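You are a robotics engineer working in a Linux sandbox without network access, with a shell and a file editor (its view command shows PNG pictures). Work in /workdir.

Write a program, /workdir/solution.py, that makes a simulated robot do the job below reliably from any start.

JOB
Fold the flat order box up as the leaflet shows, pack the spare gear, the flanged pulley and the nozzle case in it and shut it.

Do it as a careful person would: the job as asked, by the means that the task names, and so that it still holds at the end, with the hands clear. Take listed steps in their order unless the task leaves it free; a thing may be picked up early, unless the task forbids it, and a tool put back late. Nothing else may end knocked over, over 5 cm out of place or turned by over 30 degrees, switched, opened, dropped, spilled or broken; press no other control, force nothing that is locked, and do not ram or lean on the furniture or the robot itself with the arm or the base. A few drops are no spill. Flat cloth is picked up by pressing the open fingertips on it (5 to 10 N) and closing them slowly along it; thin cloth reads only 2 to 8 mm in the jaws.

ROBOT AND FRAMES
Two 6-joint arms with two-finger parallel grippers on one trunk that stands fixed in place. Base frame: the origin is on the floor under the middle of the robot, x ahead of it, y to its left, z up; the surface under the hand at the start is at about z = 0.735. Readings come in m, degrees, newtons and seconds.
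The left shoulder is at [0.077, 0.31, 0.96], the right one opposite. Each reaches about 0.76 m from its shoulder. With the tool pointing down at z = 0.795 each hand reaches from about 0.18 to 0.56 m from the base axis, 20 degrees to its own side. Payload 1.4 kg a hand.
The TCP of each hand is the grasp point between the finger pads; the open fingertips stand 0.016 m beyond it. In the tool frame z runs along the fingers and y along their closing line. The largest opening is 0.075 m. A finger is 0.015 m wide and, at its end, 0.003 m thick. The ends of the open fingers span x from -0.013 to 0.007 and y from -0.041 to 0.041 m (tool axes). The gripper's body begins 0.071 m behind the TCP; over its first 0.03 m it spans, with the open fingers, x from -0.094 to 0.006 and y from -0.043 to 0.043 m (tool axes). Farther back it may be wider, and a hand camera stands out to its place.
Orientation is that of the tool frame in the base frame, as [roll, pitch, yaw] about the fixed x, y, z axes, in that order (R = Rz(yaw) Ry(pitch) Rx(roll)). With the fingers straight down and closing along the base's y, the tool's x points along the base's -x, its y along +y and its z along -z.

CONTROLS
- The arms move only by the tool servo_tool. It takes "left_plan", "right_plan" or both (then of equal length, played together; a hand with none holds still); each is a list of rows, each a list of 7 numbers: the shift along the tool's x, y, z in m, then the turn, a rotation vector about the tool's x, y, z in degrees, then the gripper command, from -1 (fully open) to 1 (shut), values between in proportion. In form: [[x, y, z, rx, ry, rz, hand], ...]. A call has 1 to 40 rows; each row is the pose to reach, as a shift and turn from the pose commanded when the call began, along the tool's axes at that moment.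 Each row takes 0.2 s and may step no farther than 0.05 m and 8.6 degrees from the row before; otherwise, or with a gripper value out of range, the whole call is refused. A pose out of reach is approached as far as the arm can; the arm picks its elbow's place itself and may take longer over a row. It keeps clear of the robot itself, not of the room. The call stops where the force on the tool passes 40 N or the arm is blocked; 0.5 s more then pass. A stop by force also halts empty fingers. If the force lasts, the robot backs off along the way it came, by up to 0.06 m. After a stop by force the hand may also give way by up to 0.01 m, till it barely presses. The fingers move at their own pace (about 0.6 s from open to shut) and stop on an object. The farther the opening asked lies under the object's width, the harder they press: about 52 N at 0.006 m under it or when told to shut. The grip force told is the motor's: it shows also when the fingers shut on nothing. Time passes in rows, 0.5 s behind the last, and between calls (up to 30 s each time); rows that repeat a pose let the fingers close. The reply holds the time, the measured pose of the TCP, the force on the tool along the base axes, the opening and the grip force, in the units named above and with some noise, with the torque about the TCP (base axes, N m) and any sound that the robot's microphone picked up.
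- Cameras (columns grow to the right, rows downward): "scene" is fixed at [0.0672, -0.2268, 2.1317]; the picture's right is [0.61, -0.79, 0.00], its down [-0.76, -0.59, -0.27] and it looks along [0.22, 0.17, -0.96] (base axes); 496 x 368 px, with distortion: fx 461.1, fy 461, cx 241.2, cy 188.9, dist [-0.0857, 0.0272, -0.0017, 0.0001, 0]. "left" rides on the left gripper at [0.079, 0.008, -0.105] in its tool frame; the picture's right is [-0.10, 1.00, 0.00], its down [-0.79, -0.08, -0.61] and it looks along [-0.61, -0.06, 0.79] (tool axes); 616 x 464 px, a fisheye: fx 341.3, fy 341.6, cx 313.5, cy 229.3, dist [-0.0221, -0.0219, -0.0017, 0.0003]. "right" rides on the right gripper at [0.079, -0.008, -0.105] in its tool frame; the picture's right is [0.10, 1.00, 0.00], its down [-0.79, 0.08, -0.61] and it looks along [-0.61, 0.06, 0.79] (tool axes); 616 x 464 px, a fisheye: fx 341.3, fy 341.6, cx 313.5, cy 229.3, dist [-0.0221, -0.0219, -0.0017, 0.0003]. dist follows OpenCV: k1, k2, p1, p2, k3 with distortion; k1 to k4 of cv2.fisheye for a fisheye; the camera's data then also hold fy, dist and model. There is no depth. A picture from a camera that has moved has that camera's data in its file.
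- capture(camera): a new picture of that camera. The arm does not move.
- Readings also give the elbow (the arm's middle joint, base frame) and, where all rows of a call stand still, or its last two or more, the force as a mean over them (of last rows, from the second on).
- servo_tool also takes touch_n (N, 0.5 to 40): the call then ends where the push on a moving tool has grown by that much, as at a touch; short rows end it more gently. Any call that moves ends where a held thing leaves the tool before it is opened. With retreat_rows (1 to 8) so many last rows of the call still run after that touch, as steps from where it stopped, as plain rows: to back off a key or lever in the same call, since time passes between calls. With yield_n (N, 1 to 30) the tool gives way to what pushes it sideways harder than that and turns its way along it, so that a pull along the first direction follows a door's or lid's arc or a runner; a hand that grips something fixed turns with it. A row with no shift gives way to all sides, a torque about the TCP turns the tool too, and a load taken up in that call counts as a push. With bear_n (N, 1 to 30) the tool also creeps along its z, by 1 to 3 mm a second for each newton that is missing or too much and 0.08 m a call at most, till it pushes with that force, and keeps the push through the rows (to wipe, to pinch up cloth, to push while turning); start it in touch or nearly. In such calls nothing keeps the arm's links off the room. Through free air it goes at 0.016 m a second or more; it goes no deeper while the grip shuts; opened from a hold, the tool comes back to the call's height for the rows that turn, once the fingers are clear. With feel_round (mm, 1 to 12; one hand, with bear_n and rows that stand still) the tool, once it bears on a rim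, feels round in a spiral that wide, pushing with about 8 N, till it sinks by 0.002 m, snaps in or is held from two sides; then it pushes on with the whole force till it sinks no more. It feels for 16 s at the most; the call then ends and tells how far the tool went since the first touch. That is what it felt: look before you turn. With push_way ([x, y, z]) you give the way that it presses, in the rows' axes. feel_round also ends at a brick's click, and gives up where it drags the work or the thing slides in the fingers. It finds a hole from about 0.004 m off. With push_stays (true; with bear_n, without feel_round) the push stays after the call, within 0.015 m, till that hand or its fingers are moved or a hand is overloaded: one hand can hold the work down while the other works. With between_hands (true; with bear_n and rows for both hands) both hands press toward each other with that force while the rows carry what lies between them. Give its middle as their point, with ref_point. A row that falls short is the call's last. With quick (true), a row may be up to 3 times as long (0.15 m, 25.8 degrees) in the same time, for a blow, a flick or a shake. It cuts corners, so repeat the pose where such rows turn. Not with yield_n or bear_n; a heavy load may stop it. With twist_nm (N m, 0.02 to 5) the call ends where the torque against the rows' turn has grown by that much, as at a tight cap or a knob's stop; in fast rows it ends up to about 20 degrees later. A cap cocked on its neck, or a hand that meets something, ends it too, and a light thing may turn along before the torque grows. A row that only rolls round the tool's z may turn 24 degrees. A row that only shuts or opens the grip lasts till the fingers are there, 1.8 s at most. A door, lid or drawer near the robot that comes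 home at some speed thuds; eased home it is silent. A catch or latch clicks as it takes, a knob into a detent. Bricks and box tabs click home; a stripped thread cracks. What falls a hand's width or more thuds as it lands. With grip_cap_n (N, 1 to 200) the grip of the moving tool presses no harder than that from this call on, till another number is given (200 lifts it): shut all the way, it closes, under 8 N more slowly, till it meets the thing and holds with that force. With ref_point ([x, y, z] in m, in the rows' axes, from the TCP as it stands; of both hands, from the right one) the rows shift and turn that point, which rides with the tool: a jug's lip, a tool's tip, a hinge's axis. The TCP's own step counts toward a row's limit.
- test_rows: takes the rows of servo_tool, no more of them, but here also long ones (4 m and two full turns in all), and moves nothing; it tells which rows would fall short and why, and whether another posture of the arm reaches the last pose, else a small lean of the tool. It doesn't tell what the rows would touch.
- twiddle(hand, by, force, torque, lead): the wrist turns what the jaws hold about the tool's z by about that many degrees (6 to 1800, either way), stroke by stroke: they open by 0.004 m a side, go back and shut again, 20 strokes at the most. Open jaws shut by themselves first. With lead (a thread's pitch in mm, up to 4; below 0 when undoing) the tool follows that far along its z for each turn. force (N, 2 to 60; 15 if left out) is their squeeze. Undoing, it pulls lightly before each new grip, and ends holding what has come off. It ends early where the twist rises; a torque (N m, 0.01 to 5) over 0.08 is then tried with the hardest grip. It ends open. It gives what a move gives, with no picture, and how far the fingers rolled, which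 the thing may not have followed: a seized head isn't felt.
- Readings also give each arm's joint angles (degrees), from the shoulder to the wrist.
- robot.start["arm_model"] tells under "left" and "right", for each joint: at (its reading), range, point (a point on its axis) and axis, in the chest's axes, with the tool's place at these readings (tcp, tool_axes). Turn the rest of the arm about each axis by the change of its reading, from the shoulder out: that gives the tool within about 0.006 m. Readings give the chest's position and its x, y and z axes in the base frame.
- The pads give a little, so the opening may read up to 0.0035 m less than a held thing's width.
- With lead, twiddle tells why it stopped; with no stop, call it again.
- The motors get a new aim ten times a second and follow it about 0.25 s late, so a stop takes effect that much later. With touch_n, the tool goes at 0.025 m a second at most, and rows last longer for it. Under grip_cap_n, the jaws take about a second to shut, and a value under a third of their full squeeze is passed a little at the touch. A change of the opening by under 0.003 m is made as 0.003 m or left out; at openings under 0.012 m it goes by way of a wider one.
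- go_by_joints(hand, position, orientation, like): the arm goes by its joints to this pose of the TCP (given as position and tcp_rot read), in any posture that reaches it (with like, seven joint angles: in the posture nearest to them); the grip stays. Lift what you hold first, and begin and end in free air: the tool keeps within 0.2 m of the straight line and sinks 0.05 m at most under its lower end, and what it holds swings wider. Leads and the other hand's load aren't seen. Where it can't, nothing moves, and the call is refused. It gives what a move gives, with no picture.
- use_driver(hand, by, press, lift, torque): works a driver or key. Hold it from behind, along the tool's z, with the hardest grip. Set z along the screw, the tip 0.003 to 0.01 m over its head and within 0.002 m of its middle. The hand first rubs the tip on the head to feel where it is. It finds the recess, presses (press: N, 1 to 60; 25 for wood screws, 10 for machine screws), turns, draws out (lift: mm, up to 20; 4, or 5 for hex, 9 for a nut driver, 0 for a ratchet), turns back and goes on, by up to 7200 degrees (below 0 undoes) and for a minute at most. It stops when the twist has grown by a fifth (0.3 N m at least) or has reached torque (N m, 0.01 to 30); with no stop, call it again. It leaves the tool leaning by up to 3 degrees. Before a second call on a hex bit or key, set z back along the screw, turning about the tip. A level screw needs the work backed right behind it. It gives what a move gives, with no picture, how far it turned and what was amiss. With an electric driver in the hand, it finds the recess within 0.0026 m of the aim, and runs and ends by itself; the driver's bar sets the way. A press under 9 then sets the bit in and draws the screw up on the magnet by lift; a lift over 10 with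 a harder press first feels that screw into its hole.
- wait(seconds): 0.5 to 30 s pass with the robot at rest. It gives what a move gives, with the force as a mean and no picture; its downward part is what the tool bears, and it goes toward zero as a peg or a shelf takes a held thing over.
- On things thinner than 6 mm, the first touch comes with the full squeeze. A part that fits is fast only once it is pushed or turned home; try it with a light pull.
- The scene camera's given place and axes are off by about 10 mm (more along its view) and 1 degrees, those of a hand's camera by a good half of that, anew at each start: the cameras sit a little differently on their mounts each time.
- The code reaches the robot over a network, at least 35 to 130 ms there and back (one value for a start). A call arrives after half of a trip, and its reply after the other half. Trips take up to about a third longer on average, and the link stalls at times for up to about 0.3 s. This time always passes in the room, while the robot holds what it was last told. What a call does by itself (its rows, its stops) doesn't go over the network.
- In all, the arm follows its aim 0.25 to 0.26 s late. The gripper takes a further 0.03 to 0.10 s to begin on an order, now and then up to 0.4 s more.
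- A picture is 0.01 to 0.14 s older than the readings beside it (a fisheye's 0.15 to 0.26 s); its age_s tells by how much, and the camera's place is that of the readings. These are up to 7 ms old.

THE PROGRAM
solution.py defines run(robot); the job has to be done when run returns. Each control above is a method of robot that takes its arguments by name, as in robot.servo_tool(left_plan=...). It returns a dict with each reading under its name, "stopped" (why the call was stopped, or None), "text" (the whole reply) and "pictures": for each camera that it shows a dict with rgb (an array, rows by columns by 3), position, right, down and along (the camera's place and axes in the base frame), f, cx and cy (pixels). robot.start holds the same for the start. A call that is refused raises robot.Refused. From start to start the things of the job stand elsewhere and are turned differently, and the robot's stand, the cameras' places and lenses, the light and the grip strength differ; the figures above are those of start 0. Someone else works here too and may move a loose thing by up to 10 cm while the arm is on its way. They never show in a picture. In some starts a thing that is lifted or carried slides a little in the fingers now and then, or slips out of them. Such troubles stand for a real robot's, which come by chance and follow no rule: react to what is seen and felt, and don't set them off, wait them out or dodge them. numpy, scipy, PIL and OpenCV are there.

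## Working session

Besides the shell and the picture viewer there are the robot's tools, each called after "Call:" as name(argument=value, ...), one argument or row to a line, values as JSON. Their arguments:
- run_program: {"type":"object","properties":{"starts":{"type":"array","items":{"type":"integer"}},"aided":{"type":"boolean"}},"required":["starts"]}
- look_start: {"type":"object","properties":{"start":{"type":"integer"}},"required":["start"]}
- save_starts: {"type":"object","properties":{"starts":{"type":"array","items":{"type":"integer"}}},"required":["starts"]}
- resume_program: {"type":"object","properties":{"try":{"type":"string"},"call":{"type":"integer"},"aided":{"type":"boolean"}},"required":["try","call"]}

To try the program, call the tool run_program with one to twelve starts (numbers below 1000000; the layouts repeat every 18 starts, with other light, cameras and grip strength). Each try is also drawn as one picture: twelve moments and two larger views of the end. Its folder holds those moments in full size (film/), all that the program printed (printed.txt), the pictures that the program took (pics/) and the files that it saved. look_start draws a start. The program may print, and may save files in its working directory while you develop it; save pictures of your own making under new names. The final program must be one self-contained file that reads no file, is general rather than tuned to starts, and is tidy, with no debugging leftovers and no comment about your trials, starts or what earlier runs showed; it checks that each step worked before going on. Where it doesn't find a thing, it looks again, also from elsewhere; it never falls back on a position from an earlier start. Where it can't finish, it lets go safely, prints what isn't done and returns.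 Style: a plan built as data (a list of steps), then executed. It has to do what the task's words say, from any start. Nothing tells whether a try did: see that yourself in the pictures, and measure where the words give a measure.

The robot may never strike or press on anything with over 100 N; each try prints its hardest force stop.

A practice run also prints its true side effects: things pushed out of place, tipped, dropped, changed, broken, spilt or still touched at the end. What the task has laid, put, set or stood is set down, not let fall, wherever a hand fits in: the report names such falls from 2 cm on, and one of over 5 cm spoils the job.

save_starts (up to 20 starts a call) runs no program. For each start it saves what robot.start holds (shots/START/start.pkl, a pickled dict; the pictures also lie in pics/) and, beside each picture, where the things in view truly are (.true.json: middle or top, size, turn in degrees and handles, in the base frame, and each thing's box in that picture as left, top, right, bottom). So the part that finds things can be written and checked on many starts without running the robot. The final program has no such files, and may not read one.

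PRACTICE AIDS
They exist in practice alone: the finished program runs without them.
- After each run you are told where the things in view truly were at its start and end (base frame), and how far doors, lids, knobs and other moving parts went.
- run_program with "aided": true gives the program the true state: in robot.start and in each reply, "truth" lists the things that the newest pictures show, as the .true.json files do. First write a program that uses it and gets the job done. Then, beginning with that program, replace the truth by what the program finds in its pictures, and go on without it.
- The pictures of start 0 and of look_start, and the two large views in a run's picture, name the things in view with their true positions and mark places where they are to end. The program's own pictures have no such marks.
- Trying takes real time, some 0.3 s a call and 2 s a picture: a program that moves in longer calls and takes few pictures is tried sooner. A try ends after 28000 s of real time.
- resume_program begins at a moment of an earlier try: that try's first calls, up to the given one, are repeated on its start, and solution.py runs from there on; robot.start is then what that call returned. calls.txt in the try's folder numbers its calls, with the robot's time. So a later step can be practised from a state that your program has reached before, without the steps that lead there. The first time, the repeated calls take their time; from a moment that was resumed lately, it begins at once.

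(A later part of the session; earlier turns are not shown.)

```bash
cd /workdir; wc -l src/*; cat /tmp/ed.py; cat src/5_plan.py
```

```text
   389 src/1_geom.py
   247 src/2_move.py
   471 src/3_see.py
   622 src/4_steps.py
   413 src/5_plan.py
   117 src/z_dev.py
  2259 total
def sub(f,a,b,n=1):
    f='/workdir/src/'+[x for x in __import__('os').listdir('/workdir/src') if x.startswith(f)][0]
    s=open(f).read(); assert s.count(a)>=1,(f,a)
    if n==1: assert s.count(a)==1,(f,a,s.count(a))
    open(f,'w').write(s.replace(a,b))
def block(f,a,z,b):
    f='/workdir/src/'+[x for x in __import__('os').listdir('/workdir/src') if x.startswith(f)][0]
    s=open(f).read(); i=s.index(a); j=s.index(z,i+1); open(f,'w').write(s[:i]+b+s[j:])


# ---------------------------------------------------------------- packing

def grasp_pose(foot, across, tilt):
    """Fingers round a part that stands on a point, closing along the heading across."""
    rot = attitude(across - 90, tilt)
    return Way(foot + Z * 0.009 + rot[:, 2] * (0.007 - sole(rot)) / -rot[2, 2], rot)


def finger_space(box, way, width):
    """How far the fingers stay from the card that stands round them."""
    edge = np.vstack([np.linspace(FINGER[k], FINGER[k + 8], 9) for k in (1, 3)]) + Y * width / 2
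    points = way.tip + np.vstack([edge, edge * [1, -1, 1]]) @ way.rot.T
    return space_to(box, np.c_[points + Z * 0.012, np.zeros(len(points))])


def pack(job, name, spot):
    """Pick a part up with the left hand and set it down on a spot of the box's floor."""
    hand, part, height = job.left, PARTS[name], TABLE + 0.085
    job.park(job.right)
    job.release(hand)
    job.set_down.discard(name)
    seen, oblong = job.find(name), part.length > 1.2 * part.width

    def pick(grip, tilt, _):
        way = grasp_pose(seen.foot, (seen.yaw if oblong else 0) + grip, tilt)
        span = part.width if grip % 180 else part.length
        return way.but(width=OPEN if finger_space(job.box, way, OPEN) > 0.005 else min(OPEN, span + 0.014))

    def goal(grip, tilt, turned):
        return grasp_pose(job.box.at([*spot, CARD]), job.box.yaw + turned + oblong * grip, tilt)

    def cost(grip, tilt, turned):
        way = pick(grip, tilt, turned)
        return (0.1 * tilt + bool(turned % 180) + 5 * bool(oblong and grip % 180)
                + 2 * abs(way.rot[:, 1] @ unit(way.tip - hand.arm.points[0]))
                + 2 * max(0, 5 - finger_space(job.box, way, way.width) / MM))

    def check_hold():
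        if hand.gap < 0.012:
            raise Trouble('the %s is not in the fingers' % name)

    option = job.choose(hand, product(range(0, 360, 90 if oblong else 20), range(0, 35, 5),
                                      (0, 180) if oblong else (160, 180, 200)),
                        lambda *o: [way.up(lift) for lift in (0, 0.08) for way in (pick(*o), goal(*o))], cost, enough=12)
    job.travel(hand, pick(*option).back(0.05), height, settle=1)
    first, seen = seen, job.spot(hand, name)
    if seen is None or np.linalg.norm(seen.foot - first.foot) > 0.03:
        raise Trouble('the %s has moved' % name)
    seen.yaw = first.yaw + wrap(2 * (seen.yaw - first.yaw)) / 2
    job.move(hand, pick(*option).back(0.025), settle=1)
    job.move(hand, pick(*option).but(pace=0.008), Way(width=0, rows=4))
    check_hold()
    job.holds[hand] = 'part'
    job.travel(hand, goal(*option).back(0.075), height)
    check_hold()
    job.look(hand)
    job.move(hand, goal(*option).back(0.025), settle=2)
    job.move(hand, goal(*option).but(pace=0.006), Way(force=-3 * Z, rows=2))
    check_hold()
    job.move(hand, Way(width=min(OPEN, hand.gap + 0.014), force=SLACK, rows=3))
    del job.holds[hand]
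    job.set_down.add(name)
    job.move(hand, hand.way().back(0.03), hand.way().back(0.03).up(0.05).but(width=OPEN))
    job.expect()
    job.spot(hand, name)


# ---------------------------------------------------------------- the robot at work

VANTAGES = (0, 10, 0), (0, 15, 70), (0, 15, -70), (50, 25, -50), (-50, 25, 50), (0, 30, 0)
TABLE_SPOTS = np.array([(x, y, TABLE) for x in (0.42, 0.54) for y in (-0.36, -0.18, 0, 0.18, 0.36)])


class Job(Rig):
    """The arms, what they hold and what is known."""

    def __init__(self, robot):
        super().__init__(robot)
        self.belief, self.holds, self.parts, self.set_down, self.locked = Belief(), {}, {}, set(), False
        self.belief.reset(PLACE, [*self.right.tip[:2] / MM + [100, 0], 180], [100, 100, 100])
        self.earlier, self.pictures, self.gauged = self.belief.mean, dict(robot.start['pictures']), set()

    @property
    def box(self):
        return Box(self.belief.mean[BOX])

    def expect(self, angles=(), place=None, shift=2.5, loosen=()):
        """Note what a step should have brought about: {crease: (angle, spread)}, and the box's new place."""
        for name, (angle, spread) in dict(angles).items():
            self.belief.reset([ANGLE[name]], angle, spread)
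        for name, spread in dict(loosen).items():
            self.belief.loosen(ANGLE[name], spread)
        if place is not None:
            self.belief.mean[BOX][:3] += self.box.offset(place)
        self.belief.loosen(BOX.start + np.arange(3), shift * np.array([1, 1, 0.5]))

    def choose(self, hand, options, poses, cost=lambda *option: 0, enough=20):
        """The option whose poses leave the arm the most room."""
        others = self.other(hand).arm.hull(self.other(hand).q)
        rooms = {option: min(enough, *(hand.arm.ease(way.tip, way.rot, others) for way in poses(*option)))
                 for option in options}
        return max(rooms, key=lambda option: rooms[option] + 3 * min(0, rooms[option] - 8) - cost(*option))

    def travel(self, hand, way, height, settle=0):
        """Cross over to a pose; go higher up or round about if the other arm or the box is in the way."""
        box, others, routes = self.box, self.other(hand).arm.hull(self.other(hand).sent), []
        for route in ([way], height), ([way], height + 0.06), ([PARKS[hand.name], way], height):
            rows = [q for q, *_ in copy(hand).route(*route)]
            spaces = np.array([(space_between(hand.arm.hull(q), others),
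                                space_to(box, hand_balls(*hand.arm.true_pose(q)))) for q in rows])
            routes.append((np.min(spaces - np.min([(0.026, 0.006), *spaces[[0, -1]] - 0.004], 0)), route))
            if routes[-1][0] > 0:
                break
        self.send({hand: hand.commands(hand.route(*max(routes, key=lambda pair: round(pair[0] / 0.004))[1]))})
        self.settle(hand, settle)

    def near(self, hand, way, height=None, within=0.012):
        """Go to a pose near the work and look from there; follow the box if it lies a little elsewhere."""
        for _ in range(3):
            before = self.box
            self.travel(hand, way, height or before.top() + 0.035)
            self.look(hand)
            spin = self.box.rot @ before.rot.T
            old, way = way, way.but(tip=self.box.origin + spin @ (way.tip - before.origin), rot=spin @ way.rot)
            if np.linalg.norm(way.tip - old.tip) < within:
                return
            if np.linalg.norm(self.box.origin - before.origin) > 0.03:
                break
        raise Trouble('the box has moved')

    def adopt(self, belief):
        self.belief = belief
        for hand in self.hands.values():
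            hand.learn(belief.mean[ARM[hand.name]].copy())

    def capture(self, hand):
        """A new picture. The joints' play is unknown again, and the bent creases may have crept."""
        self.pictures[hand.name] = self.robot.capture(camera=hand.name)['pictures'][hand.name]
        self.belief.reset(np.arange(BOX.stop)[ARM[hand.name]][PLAY], 0, ERROR_SPREAD[PLAY])
        for index in ANGLE.values():
            self.belief.loosen(index, 1 if abs(self.belief.mean[index]) > 8 else 0.1)
        return self.view(hand)

    def view(self, hand):
        return View(self.pictures[hand.name], hand, self.other(hand))

    def look(self, hand):
        """Bring what is known up to date with a picture."""
        fit = best_fit(self.capture(hand), self.belief, self.earlier)
        if fit.lines > 20:
            if fit.share < 0.7:
                raise Trouble('the box does not look as expected')
            self.adopt(fit.belief)

    def aimed(self, hand, point, rot, distance):
        """A pose that points at a point from a distance, or from farther off if the hand needs that to clear the box."""
        lowest = ((HAND[:, :3] @ rot.T)[:, 2] - HAND[:, 3]).min()
        rise = max(self.box.top(), Box(self.earlier[BOX]).top()) + 0.02 - lowest - point[2]
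        return Way(point - rot[:, 2] * max(distance, rise / max(0.3, -rot[2, 2])), rot)

    def glance(self, hand, *creases):
        """Look from a pose near by that shows the angles of some creases well."""
        view, middle = self.view(hand), self.box.middle(creases[0])
        rots = [turn(axis, lean) @ hand.rot for axis in (X, Y) for lean in (-40, -20, 20, 40)] + [hand.rot]
        ways = [self.aimed(hand, middle + [*shift, 0], rot, 0.07) for rot in rots if rot[2, 2] < -0.6
                for shift in product((-0.05, 0, 0.05), repeat=2)]
        ways = [way for way in ways if hand.arm.ease(way.tip, way.rot, view.balls + [0, 0, 0, 0.025]) > 10]
        costs = [doubt_left(view, self.belief, way, creases)
                 + 0.002 * np.abs(hand.arm.posture(way.tip, way.rot) - hand.q).max() for way in ways]
        with suppress(Trouble):
            if ways:
                self.travel(hand, ways[np.argmin(costs)], self.box.top() + 0.03)
        self.look(hand)

    def tour(self, hand, points, vantages, distance):
        """Take a hand to one pose after another from which its camera takes in points on the table."""
        self.park(self.other(hand))
        for point, (aside, tilt, roll) in product(points, vantages):
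            way = self.aimed(hand, point, attitude(heading(point - hand.arm.points[0]) + aside, tilt, roll), distance)
            if hand.arm.ease(way.tip, way.rot, self.view(hand).balls) > 8:
                self.travel(hand, way.but(width=OPEN), way.tip[2])
                yield self.capture(hand)

    def survey(self, hand, swing):
        """Find the box from high above, wherever it lies."""
        spots = sorted(TABLE_SPOTS, key=lambda spot: np.linalg.norm(spot - self.box.origin))
        for view in self.tour(hand, [self.near_side(hand)] + spots[:4], VANTAGES[::5], 0.19):
            self.gauge(hand, view)
            found = search_box(view, self.belief, swing).belief.mean[PLACE]
            fit = best_fit(view, self.belief.but(PLACE, found, [20, 20, 6]), self.earlier)
            if self.belief.spread(PLACE).max() < 30:
                fit = max(fit, best_fit(view, self.belief, self.earlier), key=lambda new: new.score + 8 * (new is not fit))
            if fit.share > 0.78 and fit.lines > 50:
                return self.adopt(fit.belief)
        raise Trouble('the box is not to be seen')

    def near_side(self, hand):
        """The middle of the box's floor, or the point toward it where a hand still looks down with ease."""
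        foot = np.r_[hand.arm.points[0][:2], TABLE]
        return foot + unit(self.box.origin - foot) * min(0.46, np.linalg.norm(self.box.origin - foot))

    def gauge(self, hand, view):
        """Measure where a hand's fingertips lie for its camera, if that is still to be done."""
        belief = None if hand.name in self.gauged else see_fingertips(view, self.belief, hand.gap)
        if belief:
            self.gauged.add(hand.name)
            self.adopt(belief)

    def spot(self, hand, name):
        """Look for a part from where the hand is."""
        self.look(hand)
        self.parts[name] = see_part(self.view(hand), PARTS[name])
        return self.parts[name]

    def find(self, name):
        """Look round for a part, beginning where it was seen last, and then straight at it."""
        seen = self.parts.get(name) or see_part(self.view(self.left), PARTS[name])
        first = self.box.origin + Y * 0.22 if seen is None else seen.foot
        spots = [first, self.box.origin] + sorted(TABLE_SPOTS, key=lambda spot: np.linalg.norm(spot - first))
        for _ in range(2):
            views = self.tour(self.left, spots, VANTAGES[::5], 0.14)
            seen = self.parts[name] = next(filter(None, (see_part(view, PARTS[name]) for view in views)), None)
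            if seen is None:
                raise Trouble('the %s is not to be seen' % name)
            if np.linalg.norm(seen.foot - spots[0]) < 0.06:
                break
            spots.insert(0, seen.foot)
        return seen

    def release(self, hand):
        """Take a hand off what it holds."""
        held = self.holds.pop(hand, None)
        if held in ('wall', 'side'):
            self.move(hand, Way(width=0.036, force=SLACK, rows=4), hand.way().back(0.06))
        elif held:
            self.move(hand, Way(force=SLACK), hand.way().up(0.05))
        if held == 'side':
            angle = self.box.angle['right side']
            self.expect({'right side': (angle if angle > 82 else 0.3 * angle + 21, 10)}, shift=4)
            self.look(hand)
        elif held:
            self.expect()

    def park(self, hand):
        self.release(hand)
        if np.linalg.norm(hand.tip - PARKS[hand.name].tip) > 0.025:
            self.travel(hand, PARKS[hand.name], TABLE + 0.1 if hand is self.left else self.box.top() + 0.035)

    def let_go(self):
        """Whatever has happened, set down what is carried, open the fingers and draw both hands back."""
        for hand in self.hands.values():
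            held = self.holds.pop(hand, None)
            if held == 'part' and hand.gap > 0.012:
                with suppress(Trouble):
                    self.move(hand, hand.way().up(TABLE + 0.008 - hand.tip[2]).but(pace=0.006), touch_n=6)
            with suppress(Trouble):
                self.move(hand, Way(width=min(OPEN, hand.gap + 0.02), force=SLACK, rows=4))
            with suppress(Trouble):
                if hand.tip[2] < self.box.top() + 0.02:
                    self.move(hand, hand.way().back(0.04))
            with suppress(Trouble):
                self.move(hand, hand.above(hand.way(), self.box.top() + 0.04), grip_cap_n=200)
            with suppress(Trouble):
                self.rebase(hand)

    def recover(self, creases):
        """Let go and find out afresh how the box lies."""
        self.let_go()
        changed = [name for name, index in ANGLE.items() if abs(self.belief.mean - self.earlier)[index] > 5]
        standing = ('back', 'lid') if self.box.angle['back'] > 8 else ()
        self.expect(loosen={name: 10 for name in (*creases, *changed, *standing)})
        self.survey(self.right, 45)
        self.park(self.right)

    def bring(self, place, strict):
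        """See to it that the box lies at a place."""
        for slack in 5 if strict else 12, 12, 12, 12:
            if place is None or np.all(np.abs(self.box.offset(place)) * [1, 1, 2] < slack):
                return
            if self.box.angle['front'] > 80:
                carry_tray(self, place)
            elif self.box.angle['right side'] > 25:
                carry_blank(self, place)
            else:
                slide_blank(self, place)
        raise Trouble('the box does not come to its place')


def find_box(job):
    """Find the flat box, and let each arm learn its errors by looking at it in several postures."""
    for hand in job.right, job.left:
        job.survey(hand, 180 if hand is job.right else 12)
        for view in job.tour(hand, [job.near_side(hand)], VANTAGES[1:5], 0.11):
            job.gauge(hand, view)
            fit = best_fit(view, job.belief, job.earlier)
            if fit.share > 0.78:
                job.adopt(fit.belief)


# ---------------------------------------------------------------- the plan

@dataclass
class Step:
    """What to do and where the box has to lie for it; the step is repeated until a measure is as large as wanted.

    When the tries are used up, the least measure still lets the work go on.
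    """
    name: str
    place: tuple
    action: object
    args: tuple
    measure: object
    wanted: float = 1
    least: float = 1
    tries: int = 3


class Bend:
    """The summed angles of some creases, as a measure."""

    def __init__(self, *creases):
        self.creases = creases

    def __call__(self, job):
        return sum(job.box.angle[name] for name in self.creases)


def packed(name):
    """A measure that is 1 if a part was last seen in the box, and 2 if the hand has also set it down there."""
    def measure(job):
        seen = job.parts.get(name)
        return bool(seen and np.all(np.abs(job.box.local(seen.foot)[:2]) < [80, 66])) * (1 + (name in job.set_down))
    return measure


NEAR, ASKEW, SQUARE, WINGS, FACING = (462, -180), (440, -185, 140), (400, -156, 195), (450, -120, 133), (395, -100, 174)
MOST_MISHAPS = 8
HOLD_LEFT, HOLD_RIGHT = ((-60, -160, CARD), 50, 45), ((68, -160, CARD), 75, 48, 45)

PLAN = [
    Step('find the box', None, find_box, (), lambda job: len(job.gauged), 2, 2),
    Step('start the right side', NEAR, prise, ('right side',), Bend('right side'), 29, 25, 9),
    Step('start the left side', ASKEW, prise, ('left side',), Bend('left side'), 29, 20, 9),
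    Step('fold the left side up', SQUARE, fold_side, ('left side',), Bend('left side'), 84, 78),
    Step('fold the right side up', SQUARE, fold_side, ('right side',), Bend('right side'), 84, 78),
    Step('fold the right front ear in', SQUARE, fold_ear, ('right front ear', 0, -1, 158, HOLD_LEFT),
         Bend('right front ear'), 77, 65),
    Step('fold the right back ear in', SQUARE, fold_ear, ('right back ear', 0, 1, 160, HOLD_LEFT),
         Bend('right back ear'), 81, 70),
    Step('fold the left back ear in', SQUARE, fold_ear, ('left back ear', -5, 1, 156, HOLD_LEFT),
         Bend('left back ear'), 81, 70),
    Step('fold the left front ear in', SQUARE, fold_ear, ('left front ear', -7, -1, 152, HOLD_RIGHT),
         Bend('left front ear'), 75, 65),
    Step('start the inner wall', SQUARE, prise, ('top',), Bend('top', 'inner'), 9, 6, 9),
    Step('curl the inner wall up', SQUARE, curl_front, (), Bend('top', 'inner'), 48, 38),
    Step('lift the front wall', SQUARE, lift_front, (), Bend('front'), 27, 18),
    Step('roll the front wall over the ears', SQUARE, roll_front, (), Bend('front'), 83, 80, 4),
    Step('press the tabs home', SQUARE, seat_tabs, (), lambda job: job.locked),
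    Step('raise the back wall and the lid', SQUARE, raise_lid, (), Bend('back', 'lid'), 50, 45),
    Step('stand the back wall up', FACING, set_back, (), Bend('back', 'lid'), 72, 60, 2),
    Step('fold the right wing in', WINGS, fold_wing, ('right wing',), Bend('right wing'), 62, 55),
    Step('set the right wing', WINGS, nip_wing, ('right wing',), Bend('right wing'), 88, 80),
    Step('fold the left wing in', WINGS, fold_wing, ('left wing',), Bend('left wing'), 62, 55),
    Step('set the left wing', WINGS, nip_wing, ('left wing',), Bend('left wing'), 88, 80),
    Step('fold the flap', FACING, fold_flap, (), Bend('flap'), 44, 30),
    Step('pack the spare gear', FACING, pack, ('spare gear', (42, 27)), packed('spare gear'), 2, 1, 5),
    Step('pack the flanged pulley', FACING, pack, ('flanged pulley', (-42, 27)), packed('flanged pulley'), 2, 1, 5),
    Step('pack the nozzle case', FACING, pack, ('nozzle case', (0, -24)), packed('nozzle case'), 2, 1, 5),
    Step('stand the back wall up again', FACING, set_back, (), Bend('back'), 41, 30, 2),
    Step('shut the lid', FACING, shut_lid, (), Bend('back', 'lid'), 166, 166, 4),
    Step('press the lid home', None, press_lid, (), Bend('back', 'lid'), 180, 173),
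]


def perform(job, step, *before):
    """Try a step until it has worked.

    After a mishap, first find out afresh how things lie. If the step before has come undone, do that again.
    """
    job.earlier, tries, mishaps, setbacks, lost = job.belief.mean.copy(), 0, 0, 0, False
    while mishaps < MOST_MISHAPS and (lost or step.measure(job) < step.wanted and tries < step.tries):
        try:
            if lost:
                job.recover(getattr(step.measure, 'creases', ()))
            elif before and before[0].measure(job) < before[0].least and setbacks < 2:
                setbacks += 1
                perform(job, *before)
            else:
                job.bring(step.place, strict=mishaps > 1 and not tries)
                step.action(job, *step.args)
                tries += 1
            lost = False
        except Trouble:
            mishaps, lost = mishaps + 1, True
    return not lost and step.measure(job) >= step.least


def work(job, plan):
    """Do the steps in their order, and take the hands clear; returns the steps that are not done."""
    undone = [plan[k] for k in dropwhile(lambda k: perform(job, *plan[k::-1]), range(len(plan)))]
    if undone:
        job.let_go()
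    for hand in job.left, job.right:
        with suppress(Trouble):
            job.park(hand)
    return undone


def run(robot):
    undone = work(Job(robot), PLAN)
    print('Not done: %s.' % '; '.join(step.name for step in undone) if undone else 'The box is packed and shut.')
```

```bash
cd /workdir; cat src/1_geom.py; cat src/2_move.py
```

```text
"""Fold up a flat mailer box, pack three parts in it and shut it.

The hand cameras keep a model of the box (its place and the angle of every crease) and of the arms' errors up to
date. PLAN lists the steps, each with the place where the box has to lie and the check that tells it is done.
"""
import re
from contextlib import suppress
from copy import copy
from dataclasses import dataclass, replace
from itertools import dropwhile, product

import cv2
import numpy as np
from scipy.ndimage import gaussian_filter1d, maximum_filter, maximum_filter1d, minimum_filter1d
from scipy.spatial import ConvexHull
from scipy.spatial.transform import Rotation

TABLE = 0.735
HANDS = ('left', 'right')
X, Y, Z = np.eye(3)
MM = 1e-3


# ---------------------------------------------------------------- geometry

def unit(v):
    return v / np.linalg.norm(v, axis=-1, keepdims=True)


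def turn(axis, degrees):
    """Rotation matrix about a unit axis."""
    x, y, z = axis
    k = np.array([[0, -z, y], [z, 0, -x], [-y, x, 0]])
    a = np.radians(degrees)
    return np.eye(3) + np.sin(a) * k + (1 - np.cos(a)) * k @ k


def from_vector(w):
    size = np.linalg.norm(w)
    return turn(w / size, size) if size > 1e-12 else np.eye(3)


def to_vector(rot):
    w = np.array([rot[2, 1] - rot[1, 2], rot[0, 2] - rot[2, 0], rot[1, 0] - rot[0, 1]]) / 2
    sine, cosine = np.linalg.norm(w), (np.trace(rot) - 1) / 2
    if cosine < -0.99:
        return Rotation.from_matrix(rot).as_rotvec(degrees=True)
    return w * np.degrees(np.arctan2(sine, cosine)) / max(sine, 1e-12)


def heading(v):
    return np.degrees(np.arctan2(v[1], v[0]))


def wrap(degrees):
    return (degrees + 180) % 360 - 180


def polar(degrees):
    return np.array([np.cos(np.radians(degrees)), np.sin(np.radians(degrees))])


def between(first, last, count):
    return [np.add(first, np.subtract(last, first) * (part + 1) / count) for part in range(count)]


def frame(closing, pointing):
    """Tool axes from the fingers' closing line and the way they point."""
    return np.array([np.cross(closing, pointing), closing, pointing]).T


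def attitude(bearing, tilt=0, roll=0):
    """Tool axes: fingers down, then rolled, then tilted so that they point toward the bearing."""
    return turn(Z, bearing) @ turn(Y, -tilt) @ np.diag([-1.0, 1, -1]) @ turn(Z, roll)


# ---------------------------------------------------------------- the arms

JOINTS = [0, 1, 3, 4, 5, 6]
TIP = np.array([0, 0, 0.016])
WRIST, WRIST_LINK = np.array([-0.044, 0, -0.182]), 0.074
BULK = np.array([[79, 0, -125, 26], [-44, 0, -182, 36], [-84, 35, -100, 12], [-84, -35, -100, 12],
                 [0, 35, -100, 12], [0, -35, -100, 12]]) * MM
HAND = np.array([(x, y, -100, 24) for x in (-74, -42, -10) for y in (-26, 0, 26)]
                + [(-44, 0, z, 36) for z in (-110, -146, -182)] + [(78, 0, -128, 26), (40, 0, -130, 20)]
                + [(-1, 0, -5, 12), (-8, 0, -25, 19), (-12, 0, -55, 28), (-36, 0, -62, 28)]) * MM
TRUNK_FRONT, TRUNK_TOP, SHOULDER = 0.17, 0.91, 0.05
OPEN = 0.075
STIFFNESS = np.radians([80, 80, 80, 10, 10, 10])
FRICTION = np.array([0.15, 0.55, 0.3, 0.33, 0.3, 0.25])

# What the readings leave out, per arm: mean and spread of each group of errors.
ERRORS = {
    'zero': ([0] * 6, [0.8, 1, 1.2, 2.5, 2.5, 2.5]),
    'play': ([0] * 6, [0.08, 0.1, 0.12, 0.25, 0.25, 0.3]),
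    'sag': ([0, 0.1, 0.04, 0.4, 0.3, 0], [1e-4, 0.04, 0.08, 0.4, 0.6, 1e-4]),
    'base shift': ([0] * 3, [7, 5, 3]),
    'base turn': ([0.2, -1, 0], [0.4, 0.6, 0.3]),
    'lens shift': ([0] * 3, [4, 4, 4]),
    'lens turn': ([0] * 3, [0.6, 0.6, 0.6]),
}
ERROR_MEAN, ERROR_SPREAD = (np.concatenate(part) for part in zip(*ERRORS.values()))
ZERO, PLAY, SAG, BASE_SHIFT, BASE_TURN, LENS_SHIFT, LENS_TURN = (
    slice(end - len(mean), end) for (mean, _), end in
    zip(ERRORS.values(), np.cumsum([len(mean) for mean, _ in ERRORS.values()])))


def read_pose(reply, hand):
    rot = Rotation.from_euler('xyz', reply[hand + '_tcp_rot'], degrees=True).as_matrix()
    return np.array(reply[hand + '_position']), rot


def lens_pose(picture):
    axes = np.array([picture['right'], picture['down'], picture['along']]).T
    return np.array(picture['position']), Rotation.from_matrix(axes).as_matrix()


def hand_balls(tip, rot):
    return np.c_[tip + HAND[:, :3] @ rot.T, HAND[:, 3]]


def space_between(balls, others):
    return (np.linalg.norm((balls[:, None] - others)[..., :3], axis=2) - (balls[:, None] + others)[..., 3]).min()


class Arm:
    """Kinematics of one arm, as read and as corrected by the estimated errors."""

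    def __init__(self, start, hand):
        model = start['arm_model'][hand]
        origin, axes = np.array(start['chest position']), np.array(start['chest axes']).T
        self.home = np.array(model['at'])[JOINTS]
        self.low, self.high = np.array(model['range'])[JOINTS].T
        self.points = np.array(model['point'])[JOINTS] @ axes.T + origin
        self.axes = unit(np.array(model['axis'])[JOINTS] @ axes.T)
        self.tcp = axes @ model['tcp'] + origin
        self.rot = Rotation.from_matrix(axes @ np.array(model['tool_axes']).T).as_matrix()
        place, rot = lens_pose(start['pictures'][hand])
        self.mount = self.rot.T @ (place - self.tcp), self.rot.T @ rot
        self.errors = ERROR_MEAN.copy()
        self.offsets = np.r_[(self.home - self.plane_angles(self.tcp + self.rot @ TIP, self.rot, np.zeros(6)))[:5], 0]

    def chain(self, q):
        """TCP, tool axes, and a point on each joint's axis with its direction."""
        rot, shift, points, axes = np.eye(3), np.zeros(3), [], []
        for point, axis, angle in zip(self.points, self.axes, q - self.home):
            points.append(rot @ point + shift)
            axes.append(rot @ axis)
            rot = rot @ turn(axis, angle)
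            shift = points[-1] - rot @ point
        return rot @ self.tcp + shift, rot @ self.rot, np.array(points), np.array(axes)

    def torque(self, q, force=None):
        """Torque on the joints from the arm's weight, or from a force and a moment at the fingertips."""
        tcp, rot, points, axes = self.chain(q)
        if force is not None:
            return np.hstack([np.cross(axes, tcp + rot @ TIP - points), axes]) @ force
        centres = np.array([points[0], points[1:3].mean(0), points[2:4].mean(0), points[4], points[5],
                            tcp + rot @ [-0.035, 0, -0.1]])
        weights = -9.81 * np.array([0, 1.47, 0.98, 0.47, 0.4, 0.6])
        levers = np.array([weights[j:] @ (centres[j:] - points[j]) for j in range(6)])
        return (axes * np.cross(levers, Z)).sum(1)

    def load(self, q, force):
        """Torque on the joints from the arm's weight while the fingertips exert a force."""
        return self.torque(q) - self.torque(q, force)

    def true_pose(self, q, errors=None, load=None):
        """Where the point between the fingertips really is, and the tool's axes."""
        e = self.errors if errors is None else errors
        load = self.torque(q) if load is None else load
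        tcp, rot = self.chain(q + e[ZERO] + e[PLAY] + e[SAG] * load)[:2]
        lean, foot = from_vector(e[BASE_TURN]), self.points[0]
        return lean @ (tcp + rot @ TIP - foot) + foot + e[BASE_SHIFT] * MM, lean @ rot

    def true_mount(self, errors=None):
        """The camera's place and axes in the tool frame, from the point between the fingertips."""
        e = self.errors if errors is None else errors
        return self.mount[0] - TIP + e[LENS_SHIFT] * MM, self.mount[1] @ from_vector(e[LENS_TURN])

    def solve(self, place, rot, q):
        """Joint angles for a TCP pose as read, and how far they miss it."""
        for _ in range(40):
            tcp, now, points, axes = self.chain(q)
            miss = np.r_[place - tcp, 0.2 * np.radians(to_vector(rot @ now.T))]
            if np.linalg.norm(miss) < 1e-5:
                break
            jac = np.hstack([np.cross(axes, tcp - points), 0.2 * axes])
            step = np.degrees(np.linalg.solve(jac @ jac.T + 1e-5 * np.eye(6), jac @ miss))
            q = np.clip(q + step * min(1, 20 / np.abs(step).max()), self.low - 8, self.high + 8)
        return q, np.linalg.norm(miss)

    def posture(self, tip, rot):
        """Joint readings, in closed form and with the elbow up, for a fingertip pose; None if it is out of reach."""
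        q = self.plane_angles(*self.levelled(tip, rot), self.offsets)
        return None if q is None else q - self.errors[ZERO] - self.errors[SAG] * self.torque(q)

    def levelled(self, tip, rot):
        """A true fingertip pose, as it would be if the arm's foot stood where it is read."""
        lean, foot = from_vector(self.errors[BASE_TURN]), self.points[0]
        return lean.T @ (tip - foot - self.errors[BASE_SHIFT] * MM) + foot, lean.T @ rot

    def plane_angles(self, tip, rot, offsets):
        foot, shoulder, elbow, wrist = self.points[:4]
        centre = tip + rot @ WRIST
        bearing = heading(centre - foot)
        ahead, aside, up = turn(Z, -bearing) @ rot[:, 2]
        pitch = np.arctan2(ahead, -up)
        out = np.hypot(*(centre - foot)[:2]) - np.hypot(*(shoulder - foot)[:2]) - WRIST_LINK * np.sin(pitch)
        high = centre[2] - shoulder[2] + WRIST_LINK * np.cos(pitch)
        upper, fore, span = np.linalg.norm(elbow - shoulder), np.linalg.norm(wrist - elbow), np.hypot(out, high)
        if not 0.08 < span < upper + fore - 0.003:
            return None
        rise = np.arctan2(high, out) + np.arccos((upper ** 2 + span ** 2 - fore ** 2) / (2 * upper * span))
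        bend = np.arccos((span ** 2 - upper ** 2 - fore ** 2) / (2 * upper * fore))
        side = np.sign(self.axes[0, 2])
        q = np.r_[side * bearing, np.degrees([-rise, bend, rise - bend - pitch, -side * np.arcsin(aside)]), 0] + offsets
        rest = self.chain(q)[1].T @ rot
        q[5] += heading(rest[:, 0]) * np.sign(self.axes[5] @ self.rot[:, 2])
        return q

    def ease(self, tip, rot, others=None):
        """What a pose leaves to the nearest joint limit in degrees, or to the trunk, the table or other balls in mm."""
        q = self.posture(tip, rot)
        if q is None:
            return -99
        points = self.chain(q)[2]
        balls = np.vstack([np.c_[tip + BULK[:, :3] @ rot.T, BULK[:, 3]], np.r_[points[3], 0.04]])
        ahead, _, above = balls[:, :3].T - balls[:, 3]
        room = min(np.maximum(ahead - TRUNK_FRONT, above - TRUNK_TOP).min(), 3 * (above.min() - TABLE) + 0.015,
                   space_between(balls, np.r_[points[1], SHOULDER][None]))
        if others is not None:
            room = min(room, space_between(self.hull(q), others) - 0.015)
        return min((q - self.low).min(), (self.high - q).min(), q[2] - 25, room / MM)

    def hull(self, q):
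        """Balls (centre, radius) that cover the arm and its hand."""
        tcp, rot, (foot, shoulder, elbow, wrist, knuckle, _), _ = self.chain(q)
        tip = tcp + rot @ TIP
        crook = elbow + 0.06 * np.cross(unit(wrist - elbow), unit(np.cross(Z, shoulder - foot)))
        line = np.c_[[shoulder, elbow, crook, wrist, tip + rot @ WRIST], [0.04, 0.04, 0.055, 0.04, 0.04]]
        balls = [ball for a, b in zip(line, line[1:]) for ball in np.linspace(a, b, 6, endpoint=False)]
        balls.append(np.r_[line[-1, :3] + 1.45 * (knuckle - line[-1, :3]), 0.036])
        return np.vstack([balls, hand_balls(tip, rot)])

    def true_hull(self, q):
        return self.hull(q + self.errors[ZERO]) + np.r_[self.errors[BASE_SHIFT] * MM, 0]

    def solve_true(self, tip, rot, q, force=np.zeros(6)):
        """Joint readings at which the fingertips really have this pose, and how far they miss it."""
        e, (tip, rot) = self.errors, self.levelled(tip, rot)
        real, miss = self.solve(tip - rot @ TIP, rot, q + e[ZERO])
        return real - e[ZERO] - e[PLAY] - e[SAG] * self.load(real, force), miss


# ---------------------------------------------------------------- the box

CARD = 3.0


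def mirrored(half):
    return half + [(-x, y) for x, y in reversed(half)]


def box_panels():
    """name: (parent, a point on the crease, the way the flat panel extends from it, outline), in mm.

    The box's frame lies under the middle of its floor, x toward its right side and y toward its lid.
    """
    panels = {
        'floor': (None, (0, 0), (0, 1), mirrored([(91.5, -76.5), (91.5, 76.5)])),
        'front': ('floor', (0, -76.5), (0, -1), mirrored([(93, -124.5), (93, -76.5)])),
        'top': ('front', (0, -124.5), (0, -1), mirrored([(89.5, -131.5), (89.5, -124.5)])),
        'inner': ('top', (0, -131.5), (0, -1), mirrored([(33, -177.7), (34, -181.5), (68, -181.5), (69, -177.7),
                                                         (86.5, -177.7), (89.5, -131.5)])),
        'back': ('floor', (0, 76.5), (0, 1), mirrored([(91.4, 76.5), (91.4, 124.5)])),
        'lid': ('back', (0, 124.5), (0, 1), mirrored([(87, 124.5), (87, 266.3)])),
        'flap': ('lid', (0, 266.3), (0, 1), mirrored([(81, 266.3), (70, 305.5)])),
    }
    for side, s in (('right', 1), ('left', -1)):
        for name, (parent, (px, py), (dx, dy), outline) in {
            'side': ('floor', (91.5, 0), (1, 0), [(91.5, -73), (139.4, -73), (139.4, 73.4), (91.5, 73.4)]),
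            'front ear': (side + ' side', (117, -73), (0, -1),
                          [(95.3, -132.4), (128, -132.4), (138.2, -113), (138.2, -73), (95.3, -73)]),
            'back ear': (side + ' side', (116, 73.4), (0, 1),
                         [(94.1, 73.4), (137.3, 73.4), (137.3, 110), (126.5, 129.5), (94.1, 129.5)]),
            'wing': ('lid', (87, 195), (1, 0), [(87, 132), (97, 135), (107, 144), (117, 159), (125.6, 175),
                                                (125.6, 244), (87, 258.5)]),
        }.items():
            panels[side + ' ' + name] = (parent, (s * px, py), (s * dx, dy), [(s * x, y) for x, y in outline][::s])
    return panels


PANELS = box_panels()
CREASES = list(PANELS)[1:]


class Box:
    """The box's place on the table and the angles of its creases."""

    def __init__(self, state):
        self.state = np.array(state, float)
        self.origin = np.array([state[0] * MM, state[1] * MM, TABLE])
        self.yaw = state[2]
        self.rot = turn(Z, self.yaw)
        self.angle = dict(zip(CREASES, state[3:]))
        self.frames = {'floor': (self.rot, self.origin)}
        for name in CREASES:
            parent, (px, py), (dx, dy), _ = PANELS[name]
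            rot, shift = self.frames[parent]
            pivot = np.array([px, py, CARD / 2]) * MM
            folded = rot @ turn((dy, -dx, 0), self.angle[name])
            self.frames[name] = folded, shift + (rot - folded) @ pivot

    def at(self, points, panel='floor'):
        """Base-frame place of points given in mm on the flat blank, riding with a panel."""
        rot, shift = self.frames[panel]
        return np.asarray(points) * MM @ rot.T + shift

    def way(self, direction, panel='floor'):
        return self.frames[panel][0] @ direction

    def local(self, points, panel='floor'):
        rot, shift = self.frames[panel]
        return (points - shift) @ rot / MM

    def bent(self, angles):
        return Box(np.r_[self.state[:3], [angles.get(name, self.angle[name]) for name in CREASES]])

    def offset(self, place):
        """The way from here to a place (x and y in mm, and a yaw if it matters), as a shift and a turn."""
        return np.r_[np.subtract(place[:2], self.state[:2]), wrap(place[2] - self.yaw) if len(place) > 2 else 0]

    def toward(self, place, part=1):
        return Box(np.r_[self.state[:3] + part * self.offset(place), self.state[3:]])

    def hinge(self, panel, along=0):
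        """A point on a panel's crease, the way the panel would extend if flat, its parent's normal, the axis."""
        parent, (px, py), (dx, dy), _ = PANELS[panel]
        axis = np.array([dy, -dx, 0])
        return (self.at([px, py, CARD / 2] + along * axis, parent),
                *(self.way(direction, parent) for direction in ([dx, dy, 0], Z, axis)))

    def twists(self):
        """How points shift and turn with each value of the state."""
        lines = [(self.origin, Z)] + [self.hinge(name)[::3] for name in CREASES]
        points, axes = (np.array(part) for part in zip(*lines))
        return np.r_[np.eye(6)[:2] * MM, np.radians(np.c_[np.cross(points, axes), axes])]

    def middle(self, panel):
        return self.at([*np.mean(PANELS[panel][3], 0), CARD / 2], panel)

    def corners(self):
        return np.vstack([self.at(np.c_[outline, np.zeros(len(outline))], name)
                          for name, (*_, outline) in PANELS.items()])

    def top(self):
        return self.corners()[:, 2].max()


# ---------------------------------------------------------------- cameras

def project(picture, points):
    """Pixels of points given in the camera's own axes."""
    k = picture['dist']
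    if picture['model'] == 'fisheye':
        radius = np.hypot(points[..., 0], points[..., 1]) + 1e-12
        angle = np.minimum(np.arctan2(radius, points[..., 2]), 1.4)
        a2 = angle * angle
        scale = angle * (1 + a2 * (k[0] + a2 * (k[1] + a2 * (k[2] + a2 * k[3])))) / radius
        x, y = points[..., 0] * scale, points[..., 1] * scale
    else:
        a, b = points[..., 0] / points[..., 2], points[..., 1] / points[..., 2]
        r2 = a * a + b * b
        gain = 1 + r2 * (k[0] + r2 * (k[1] + r2 * k[4]))
        x = a * gain + 2 * k[2] * a * b + k[3] * (r2 + 2 * a * a)
        y = b * gain + k[2] * (r2 + 2 * b * b) + 2 * k[3] * a * b
    return np.stack([picture['f'] * x + picture['cx'], picture['fy'] * y + picture['cy']], -1)


def sight_lines(picture, pixels):
    """Directions, in a hand camera's own axes, of its pixels."""
    k = picture['dist']
    x, y = (pixels[..., 0] - picture['cx']) / picture['f'], (pixels[..., 1] - picture['cy']) / picture['fy']
    angle = bent = np.hypot(x, y) + 1e-12
    for _ in range(8):
        a2 = angle * angle
        angle = bent / (1 + a2 * (k[0] + a2 * (k[1] + a2 * (k[2] + a2 * k[3]))))
    return np.stack([x / bent * np.sin(angle), y / bent * np.sin(angle), np.cos(angle)], -1)


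# ---------------------------------------------------------------- moving

MOST_LEAD = 0.105, 15.5


class Trouble(Exception):
    """A step could not be done."""


@dataclass
class Way:
    """A pose to pass through. What is left out stays as it was.

    tip is the point between the fingertips, force what they are to exert, pace the longest step of a row.
    """
    tip: object = None
    rot: object = None
    width: float = None
    force: object = None
    moment: object = (0, 0, 0)
    pace: float = 0.02
    spin: float = 6.0
    rows: int = 1

    def but(self, **changes):
        return replace(self, **changes)

    def back(self, distance):
        return self.but(tip=self.tip - self.rot[:, 2] * distance)

    def up(self, height):
        return self.but(tip=self.tip + Z * height)


PARKS = {'left': Way(np.array([0.33, 0.28, 0.92]), attitude(-5, 5), OPEN),
         'right': Way(np.array([0.27, -0.44, 0.95]), attitude(-30), OPEN)}


class Hand:
    """One arm with its aim, the command that brings it there, and its last readings."""

    def __init__(self, start, name):
        self.name, self.arm = name, Arm(start, name)
        self.q = self.arm.home
        self.sense(start)
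        self.width = OPEN
        self.rest()

    def sense(self, reply):
        self.q = self.arm.solve(*read_pose(reply, self.name), np.array(reply[self.name + '_joint angles'])[JOINTS])[0]
        self.gap = reply[self.name + '_gripper_width']

    def rest(self):
        """Take the measured pose as the commanded one."""
        self.sent = self.aim = self.q
        self.drift, self.trim, self.force = np.zeros((3, 6))
        self.tip, self.rot = self.arm.true_pose(self.q)

    def learn(self, errors):
        """Take over a better estimate of the arm's errors; the joints' aim stays."""
        self.arm.errors = errors
        self.tip, self.rot = self.arm.true_pose(self.aim, load=self.arm.load(self.aim, self.force))

    def pose(self):
        return self.arm.true_pose(self.q, load=self.arm.load(self.q, self.force))

    def way(self):
        return Way(self.tip, self.rot)

    def push(self):
        """The force that the fingertips exert, as the joints' lag tells it."""
        jac = np.array([self.arm.torque(self.q, axis) for axis in np.eye(6)[:3]]).T
        weight = 1 / (FRICTION * STIFFNESS)
        extra = (self.sent - self.q) * STIFFNESS - self.arm.torque(self.q, self.force)
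        return self.force[:3] + np.linalg.lstsq(jac * weight[:, None], extra * weight, rcond=None)[0]

    def lead(self, q, force):
        """How far the command has to lie beyond the hand for it to exert a force, in m and in degrees."""
        here, ahead = self.arm.chain(q), self.arm.chain(q + self.arm.torque(q, force) / STIFFNESS)
        return np.linalg.norm([ahead[0] - here[0], to_vector(ahead[1] @ here[1].T)], axis=1)

    def trace(self, ways):
        """Rows of (joint aim, opening, force) along straight lines through the ways."""
        rows, q = [], self.aim
        for way in ways:
            start = self.tip, self.rot, self.width, self.force
            given = way.tip, way.rot, way.width, None if way.force is None else np.r_[way.force, way.moment]
            tip, rot, width, force = (old if new is None else np.array(new, float) for old, new in zip(start, given))
            spin = to_vector(rot @ start[1].T)
            count = int(np.ceil(max(way.rows, np.linalg.norm(tip - start[0]) / way.pace,
                                    np.linalg.norm(spin) / way.spin, np.linalg.norm(force - start[3]) / 3)))
            for part in np.arange(1, count + 1) / count:
                point, effort = start[0] + (tip - start[0]) * part, start[3] + (force - start[3]) * part
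                effort = effort / max(1, *self.lead(q, effort) / MOST_LEAD)
                q, miss = self.arm.solve_true(point, from_vector(spin * part) @ start[1], q, effort)
                allowed = np.clip(q, self.arm.low, self.arm.high)
                if miss > 0.002 or np.abs(q - allowed).max() > 5:
                    raise Trouble('the %s hand cannot reach %s' % (self.name, point.round(3).tolist()))
                rows.append((allowed, start[2] + (width - start[2]) * part, effort))
            self.tip, self.rot, self.width, self.force = tip, rot, width, force
        return rows

    def sweep(self, way, width):
        """Rows that take the joints evenly to a pose, for long ways through free air."""
        tip, rot = way.tip, way.rot
        goal = self.arm.posture(tip, rot)
        if goal is None:
            raise Trouble('the %s hand cannot reach %s' % (self.name, tip.round(3).tolist()))
        goal = np.clip(self.arm.solve_true(tip, rot, goal)[0], self.arm.low, self.arm.high)
        count = int(np.ceil(max(1, np.abs((goal - self.aim) / [4, 4, 6, 7, 7, 7]).max())))
        rows = [(self.aim + (goal - self.aim) * part, width, np.zeros(6)) for part in np.arange(1, count + 1) / count]
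        self.tip, self.rot, self.width, self.force = tip, rot, width, np.zeros(6)
        return rows

    def above(self, way, height):
        """The pose raised to a height, or as far toward it as the arm reaches."""
        rise = max(0, height - way.tip[2])
        while rise > 0.01 and self.arm.ease(way.tip + Z * rise, way.rot) < 4:
            rise -= 0.01
        return way.up(rise)

    def route(self, ways, height):
        """Rows that rise to a height, cross over some poses and come down to the last."""
        start, rows = self.aim, self.trace([self.above(self.way(), height).but(force=[0, 0, 0], pace=0.03)])
        try:
            for way in ways:
                self.aim = rows[-1][0]
                rows += self.sweep(self.above(way, height), self.width if ways[-1].width is None else ways[-1].width)
            self.aim = rows[-1][0]
            return rows + self.trace([Way(ways[-1].tip)])
        finally:
            self.aim = start

    def commands(self, rows):
        """Joint commands for rows, leading the aim by what friction and the wanted force take."""
        out = []
        for q, width, force in rows:
            step = q - self.aim
            self.drift = np.clip(self.drift + step / 0.15, -1, 1)
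            self.trim = self.trim * np.exp(-np.abs(step).max() / 15)
            self.aim = q
            out.append((q + self.drift * FRICTION + self.trim + self.arm.torque(q, force) / STIFFNESS, width))
        return out

    def plan(self, commands):
        """Joint commands as the rows of one call."""
        rows, (place, axes) = [], self.arm.chain(self.sent)[:2]
        for self.sent, width in commands:
            tcp, rot = self.arm.chain(self.sent)[:2]
            grip = np.clip(1 - 2 * width / OPEN, -1, 1)
            rows.append(np.r_[axes.T @ (tcp - place), to_vector(axes.T @ rot), grip].tolist())
        return rows

    def correct(self):
        """Lead the joints that have come to rest beside their aim a little farther."""
        miss = self.aim - self.q
        way = np.where(np.abs(miss) > [0.08, 0.1, 0.1, 0.15, 0.15, 0.3], np.sign(miss), 0)
        onward = way * self.drift > 0
        self.trim = self.trim + np.where(onward, 0.8, 0.2) * miss * np.abs(way)
        self.drift = np.where(onward | (way == 0), self.drift, 0.5 * way)


def short_rows(plans):
    """Joint commands of equal length for all hands, each list led by the present one, in steps that a row may take."""
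    length = max(map(len, plans.values()))
    plans = {hand: [(hand.sent, plan[0][1])] + plan + plan[-1:] * (length - len(plan)) for hand, plan in plans.items()}
    rows = {hand: plan[:1] for hand, plan in plans.items()}
    for k in range(length):
        parts = 1
        for hand, plan in plans.items():
            a, b = hand.arm.chain(plan[k][0]), hand.arm.chain(plan[k + 1][0])
            parts = max(parts, np.linalg.norm(a[0] - b[0]) / 0.045, np.linalg.norm(to_vector(a[1].T @ b[1])) / 8)
        for hand, plan in plans.items():
            rows[hand] += [(q, plan[k + 1][1]) for q in between(plan[k][0], plan[k + 1][0], int(np.ceil(parts)))]
    return rows


class Rig:
    """Both arms."""

    def __init__(self, robot):
        self.robot = robot
        self.hands = {name: Hand(robot.start, name) for name in HANDS}
        self.left, self.right = self.hands['left'], self.hands['right']
        self.reply, self.clicks = robot.start, 0

    def other(self, hand):
        return self.left if hand is self.right else self.right

    def call(self, control, **arguments):
        try:
            self.reply = getattr(self.robot, control)(**arguments)
        except self.robot.Refused as refusal:
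            raise Trouble('a move was refused: %s' % refusal) from None
        self.clicks += self.reply['text'].count('click')
        for hand in self.hands.values():
            hand.sense(self.reply)

    def send(self, plans, **options):
        """Play joint commands, {hand: [(joints, opening)]}, in as few calls as the limits allow."""
        rows = short_rows(plans)
        for first in range(1, max(map(len, rows.values())), 40):
            self.call('servo_tool', **options,
                      **{hand.name + '_plan': hand.plan(part[first:first + 40]) for hand, part in rows.items()})
            why, text = self.reply['stopped'], self.reply['text']
            row = re.search(r'row (\d+)', why or text)
            last = first + int(row.group(1)) - 1 if row else first
            if why and 'left the tool' in why:
                remainder = {hand: rows[hand][last:] if hand in rows else [(hand.sent, hand.width)]
                             for hand in self.hands.values()}
                for hand in remainder:
                    hand.sent = hand.q
                return self.send(remainder, **options)
            if why:
                for hand in self.hands.values():
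                    hand.rest()
                raise Trouble('a move was stopped: %s' % why)
            if 'short by' in text:
                for hand, part in rows.items():
                    hand.rest()
                    hand.sent = (part[last][0] + part[last - (hand.name + ' hand out' in text)][0]) / 2
                raise Trouble('a move fell short')

    def rebase(self, hand):
        """Make the pose at which a hand stands free its commanded pose."""
        place, rot, angles = (self.reply[hand.name + key] for key in ('_position', '_tcp_rot', '_joint angles'))
        q = hand.q
        self.call('go_by_joints', hand=hand.name, position=place, orientation=rot, like=angles)
        hand.rest()
        hand.sent = q

    def move(self, hand, *ways, settle=0, **options):
        self.send({hand: hand.commands(hand.trace(ways))}, **options)
        self.settle(hand, settle)

    def both(self, left, right, **options):
        self.send({hand: hand.commands(hand.trace(ways)) for hand, ways in ((self.left, left), (self.right, right))},
                  **options)

    def settle(self, hand, times, within=0.001):
        for _ in range(times):
            if np.linalg.norm(hand.pose()[0] - hand.tip) < within:
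                break
            hand.correct()
            self.send({hand: hand.commands([(hand.aim, hand.width, hand.force)])})
```

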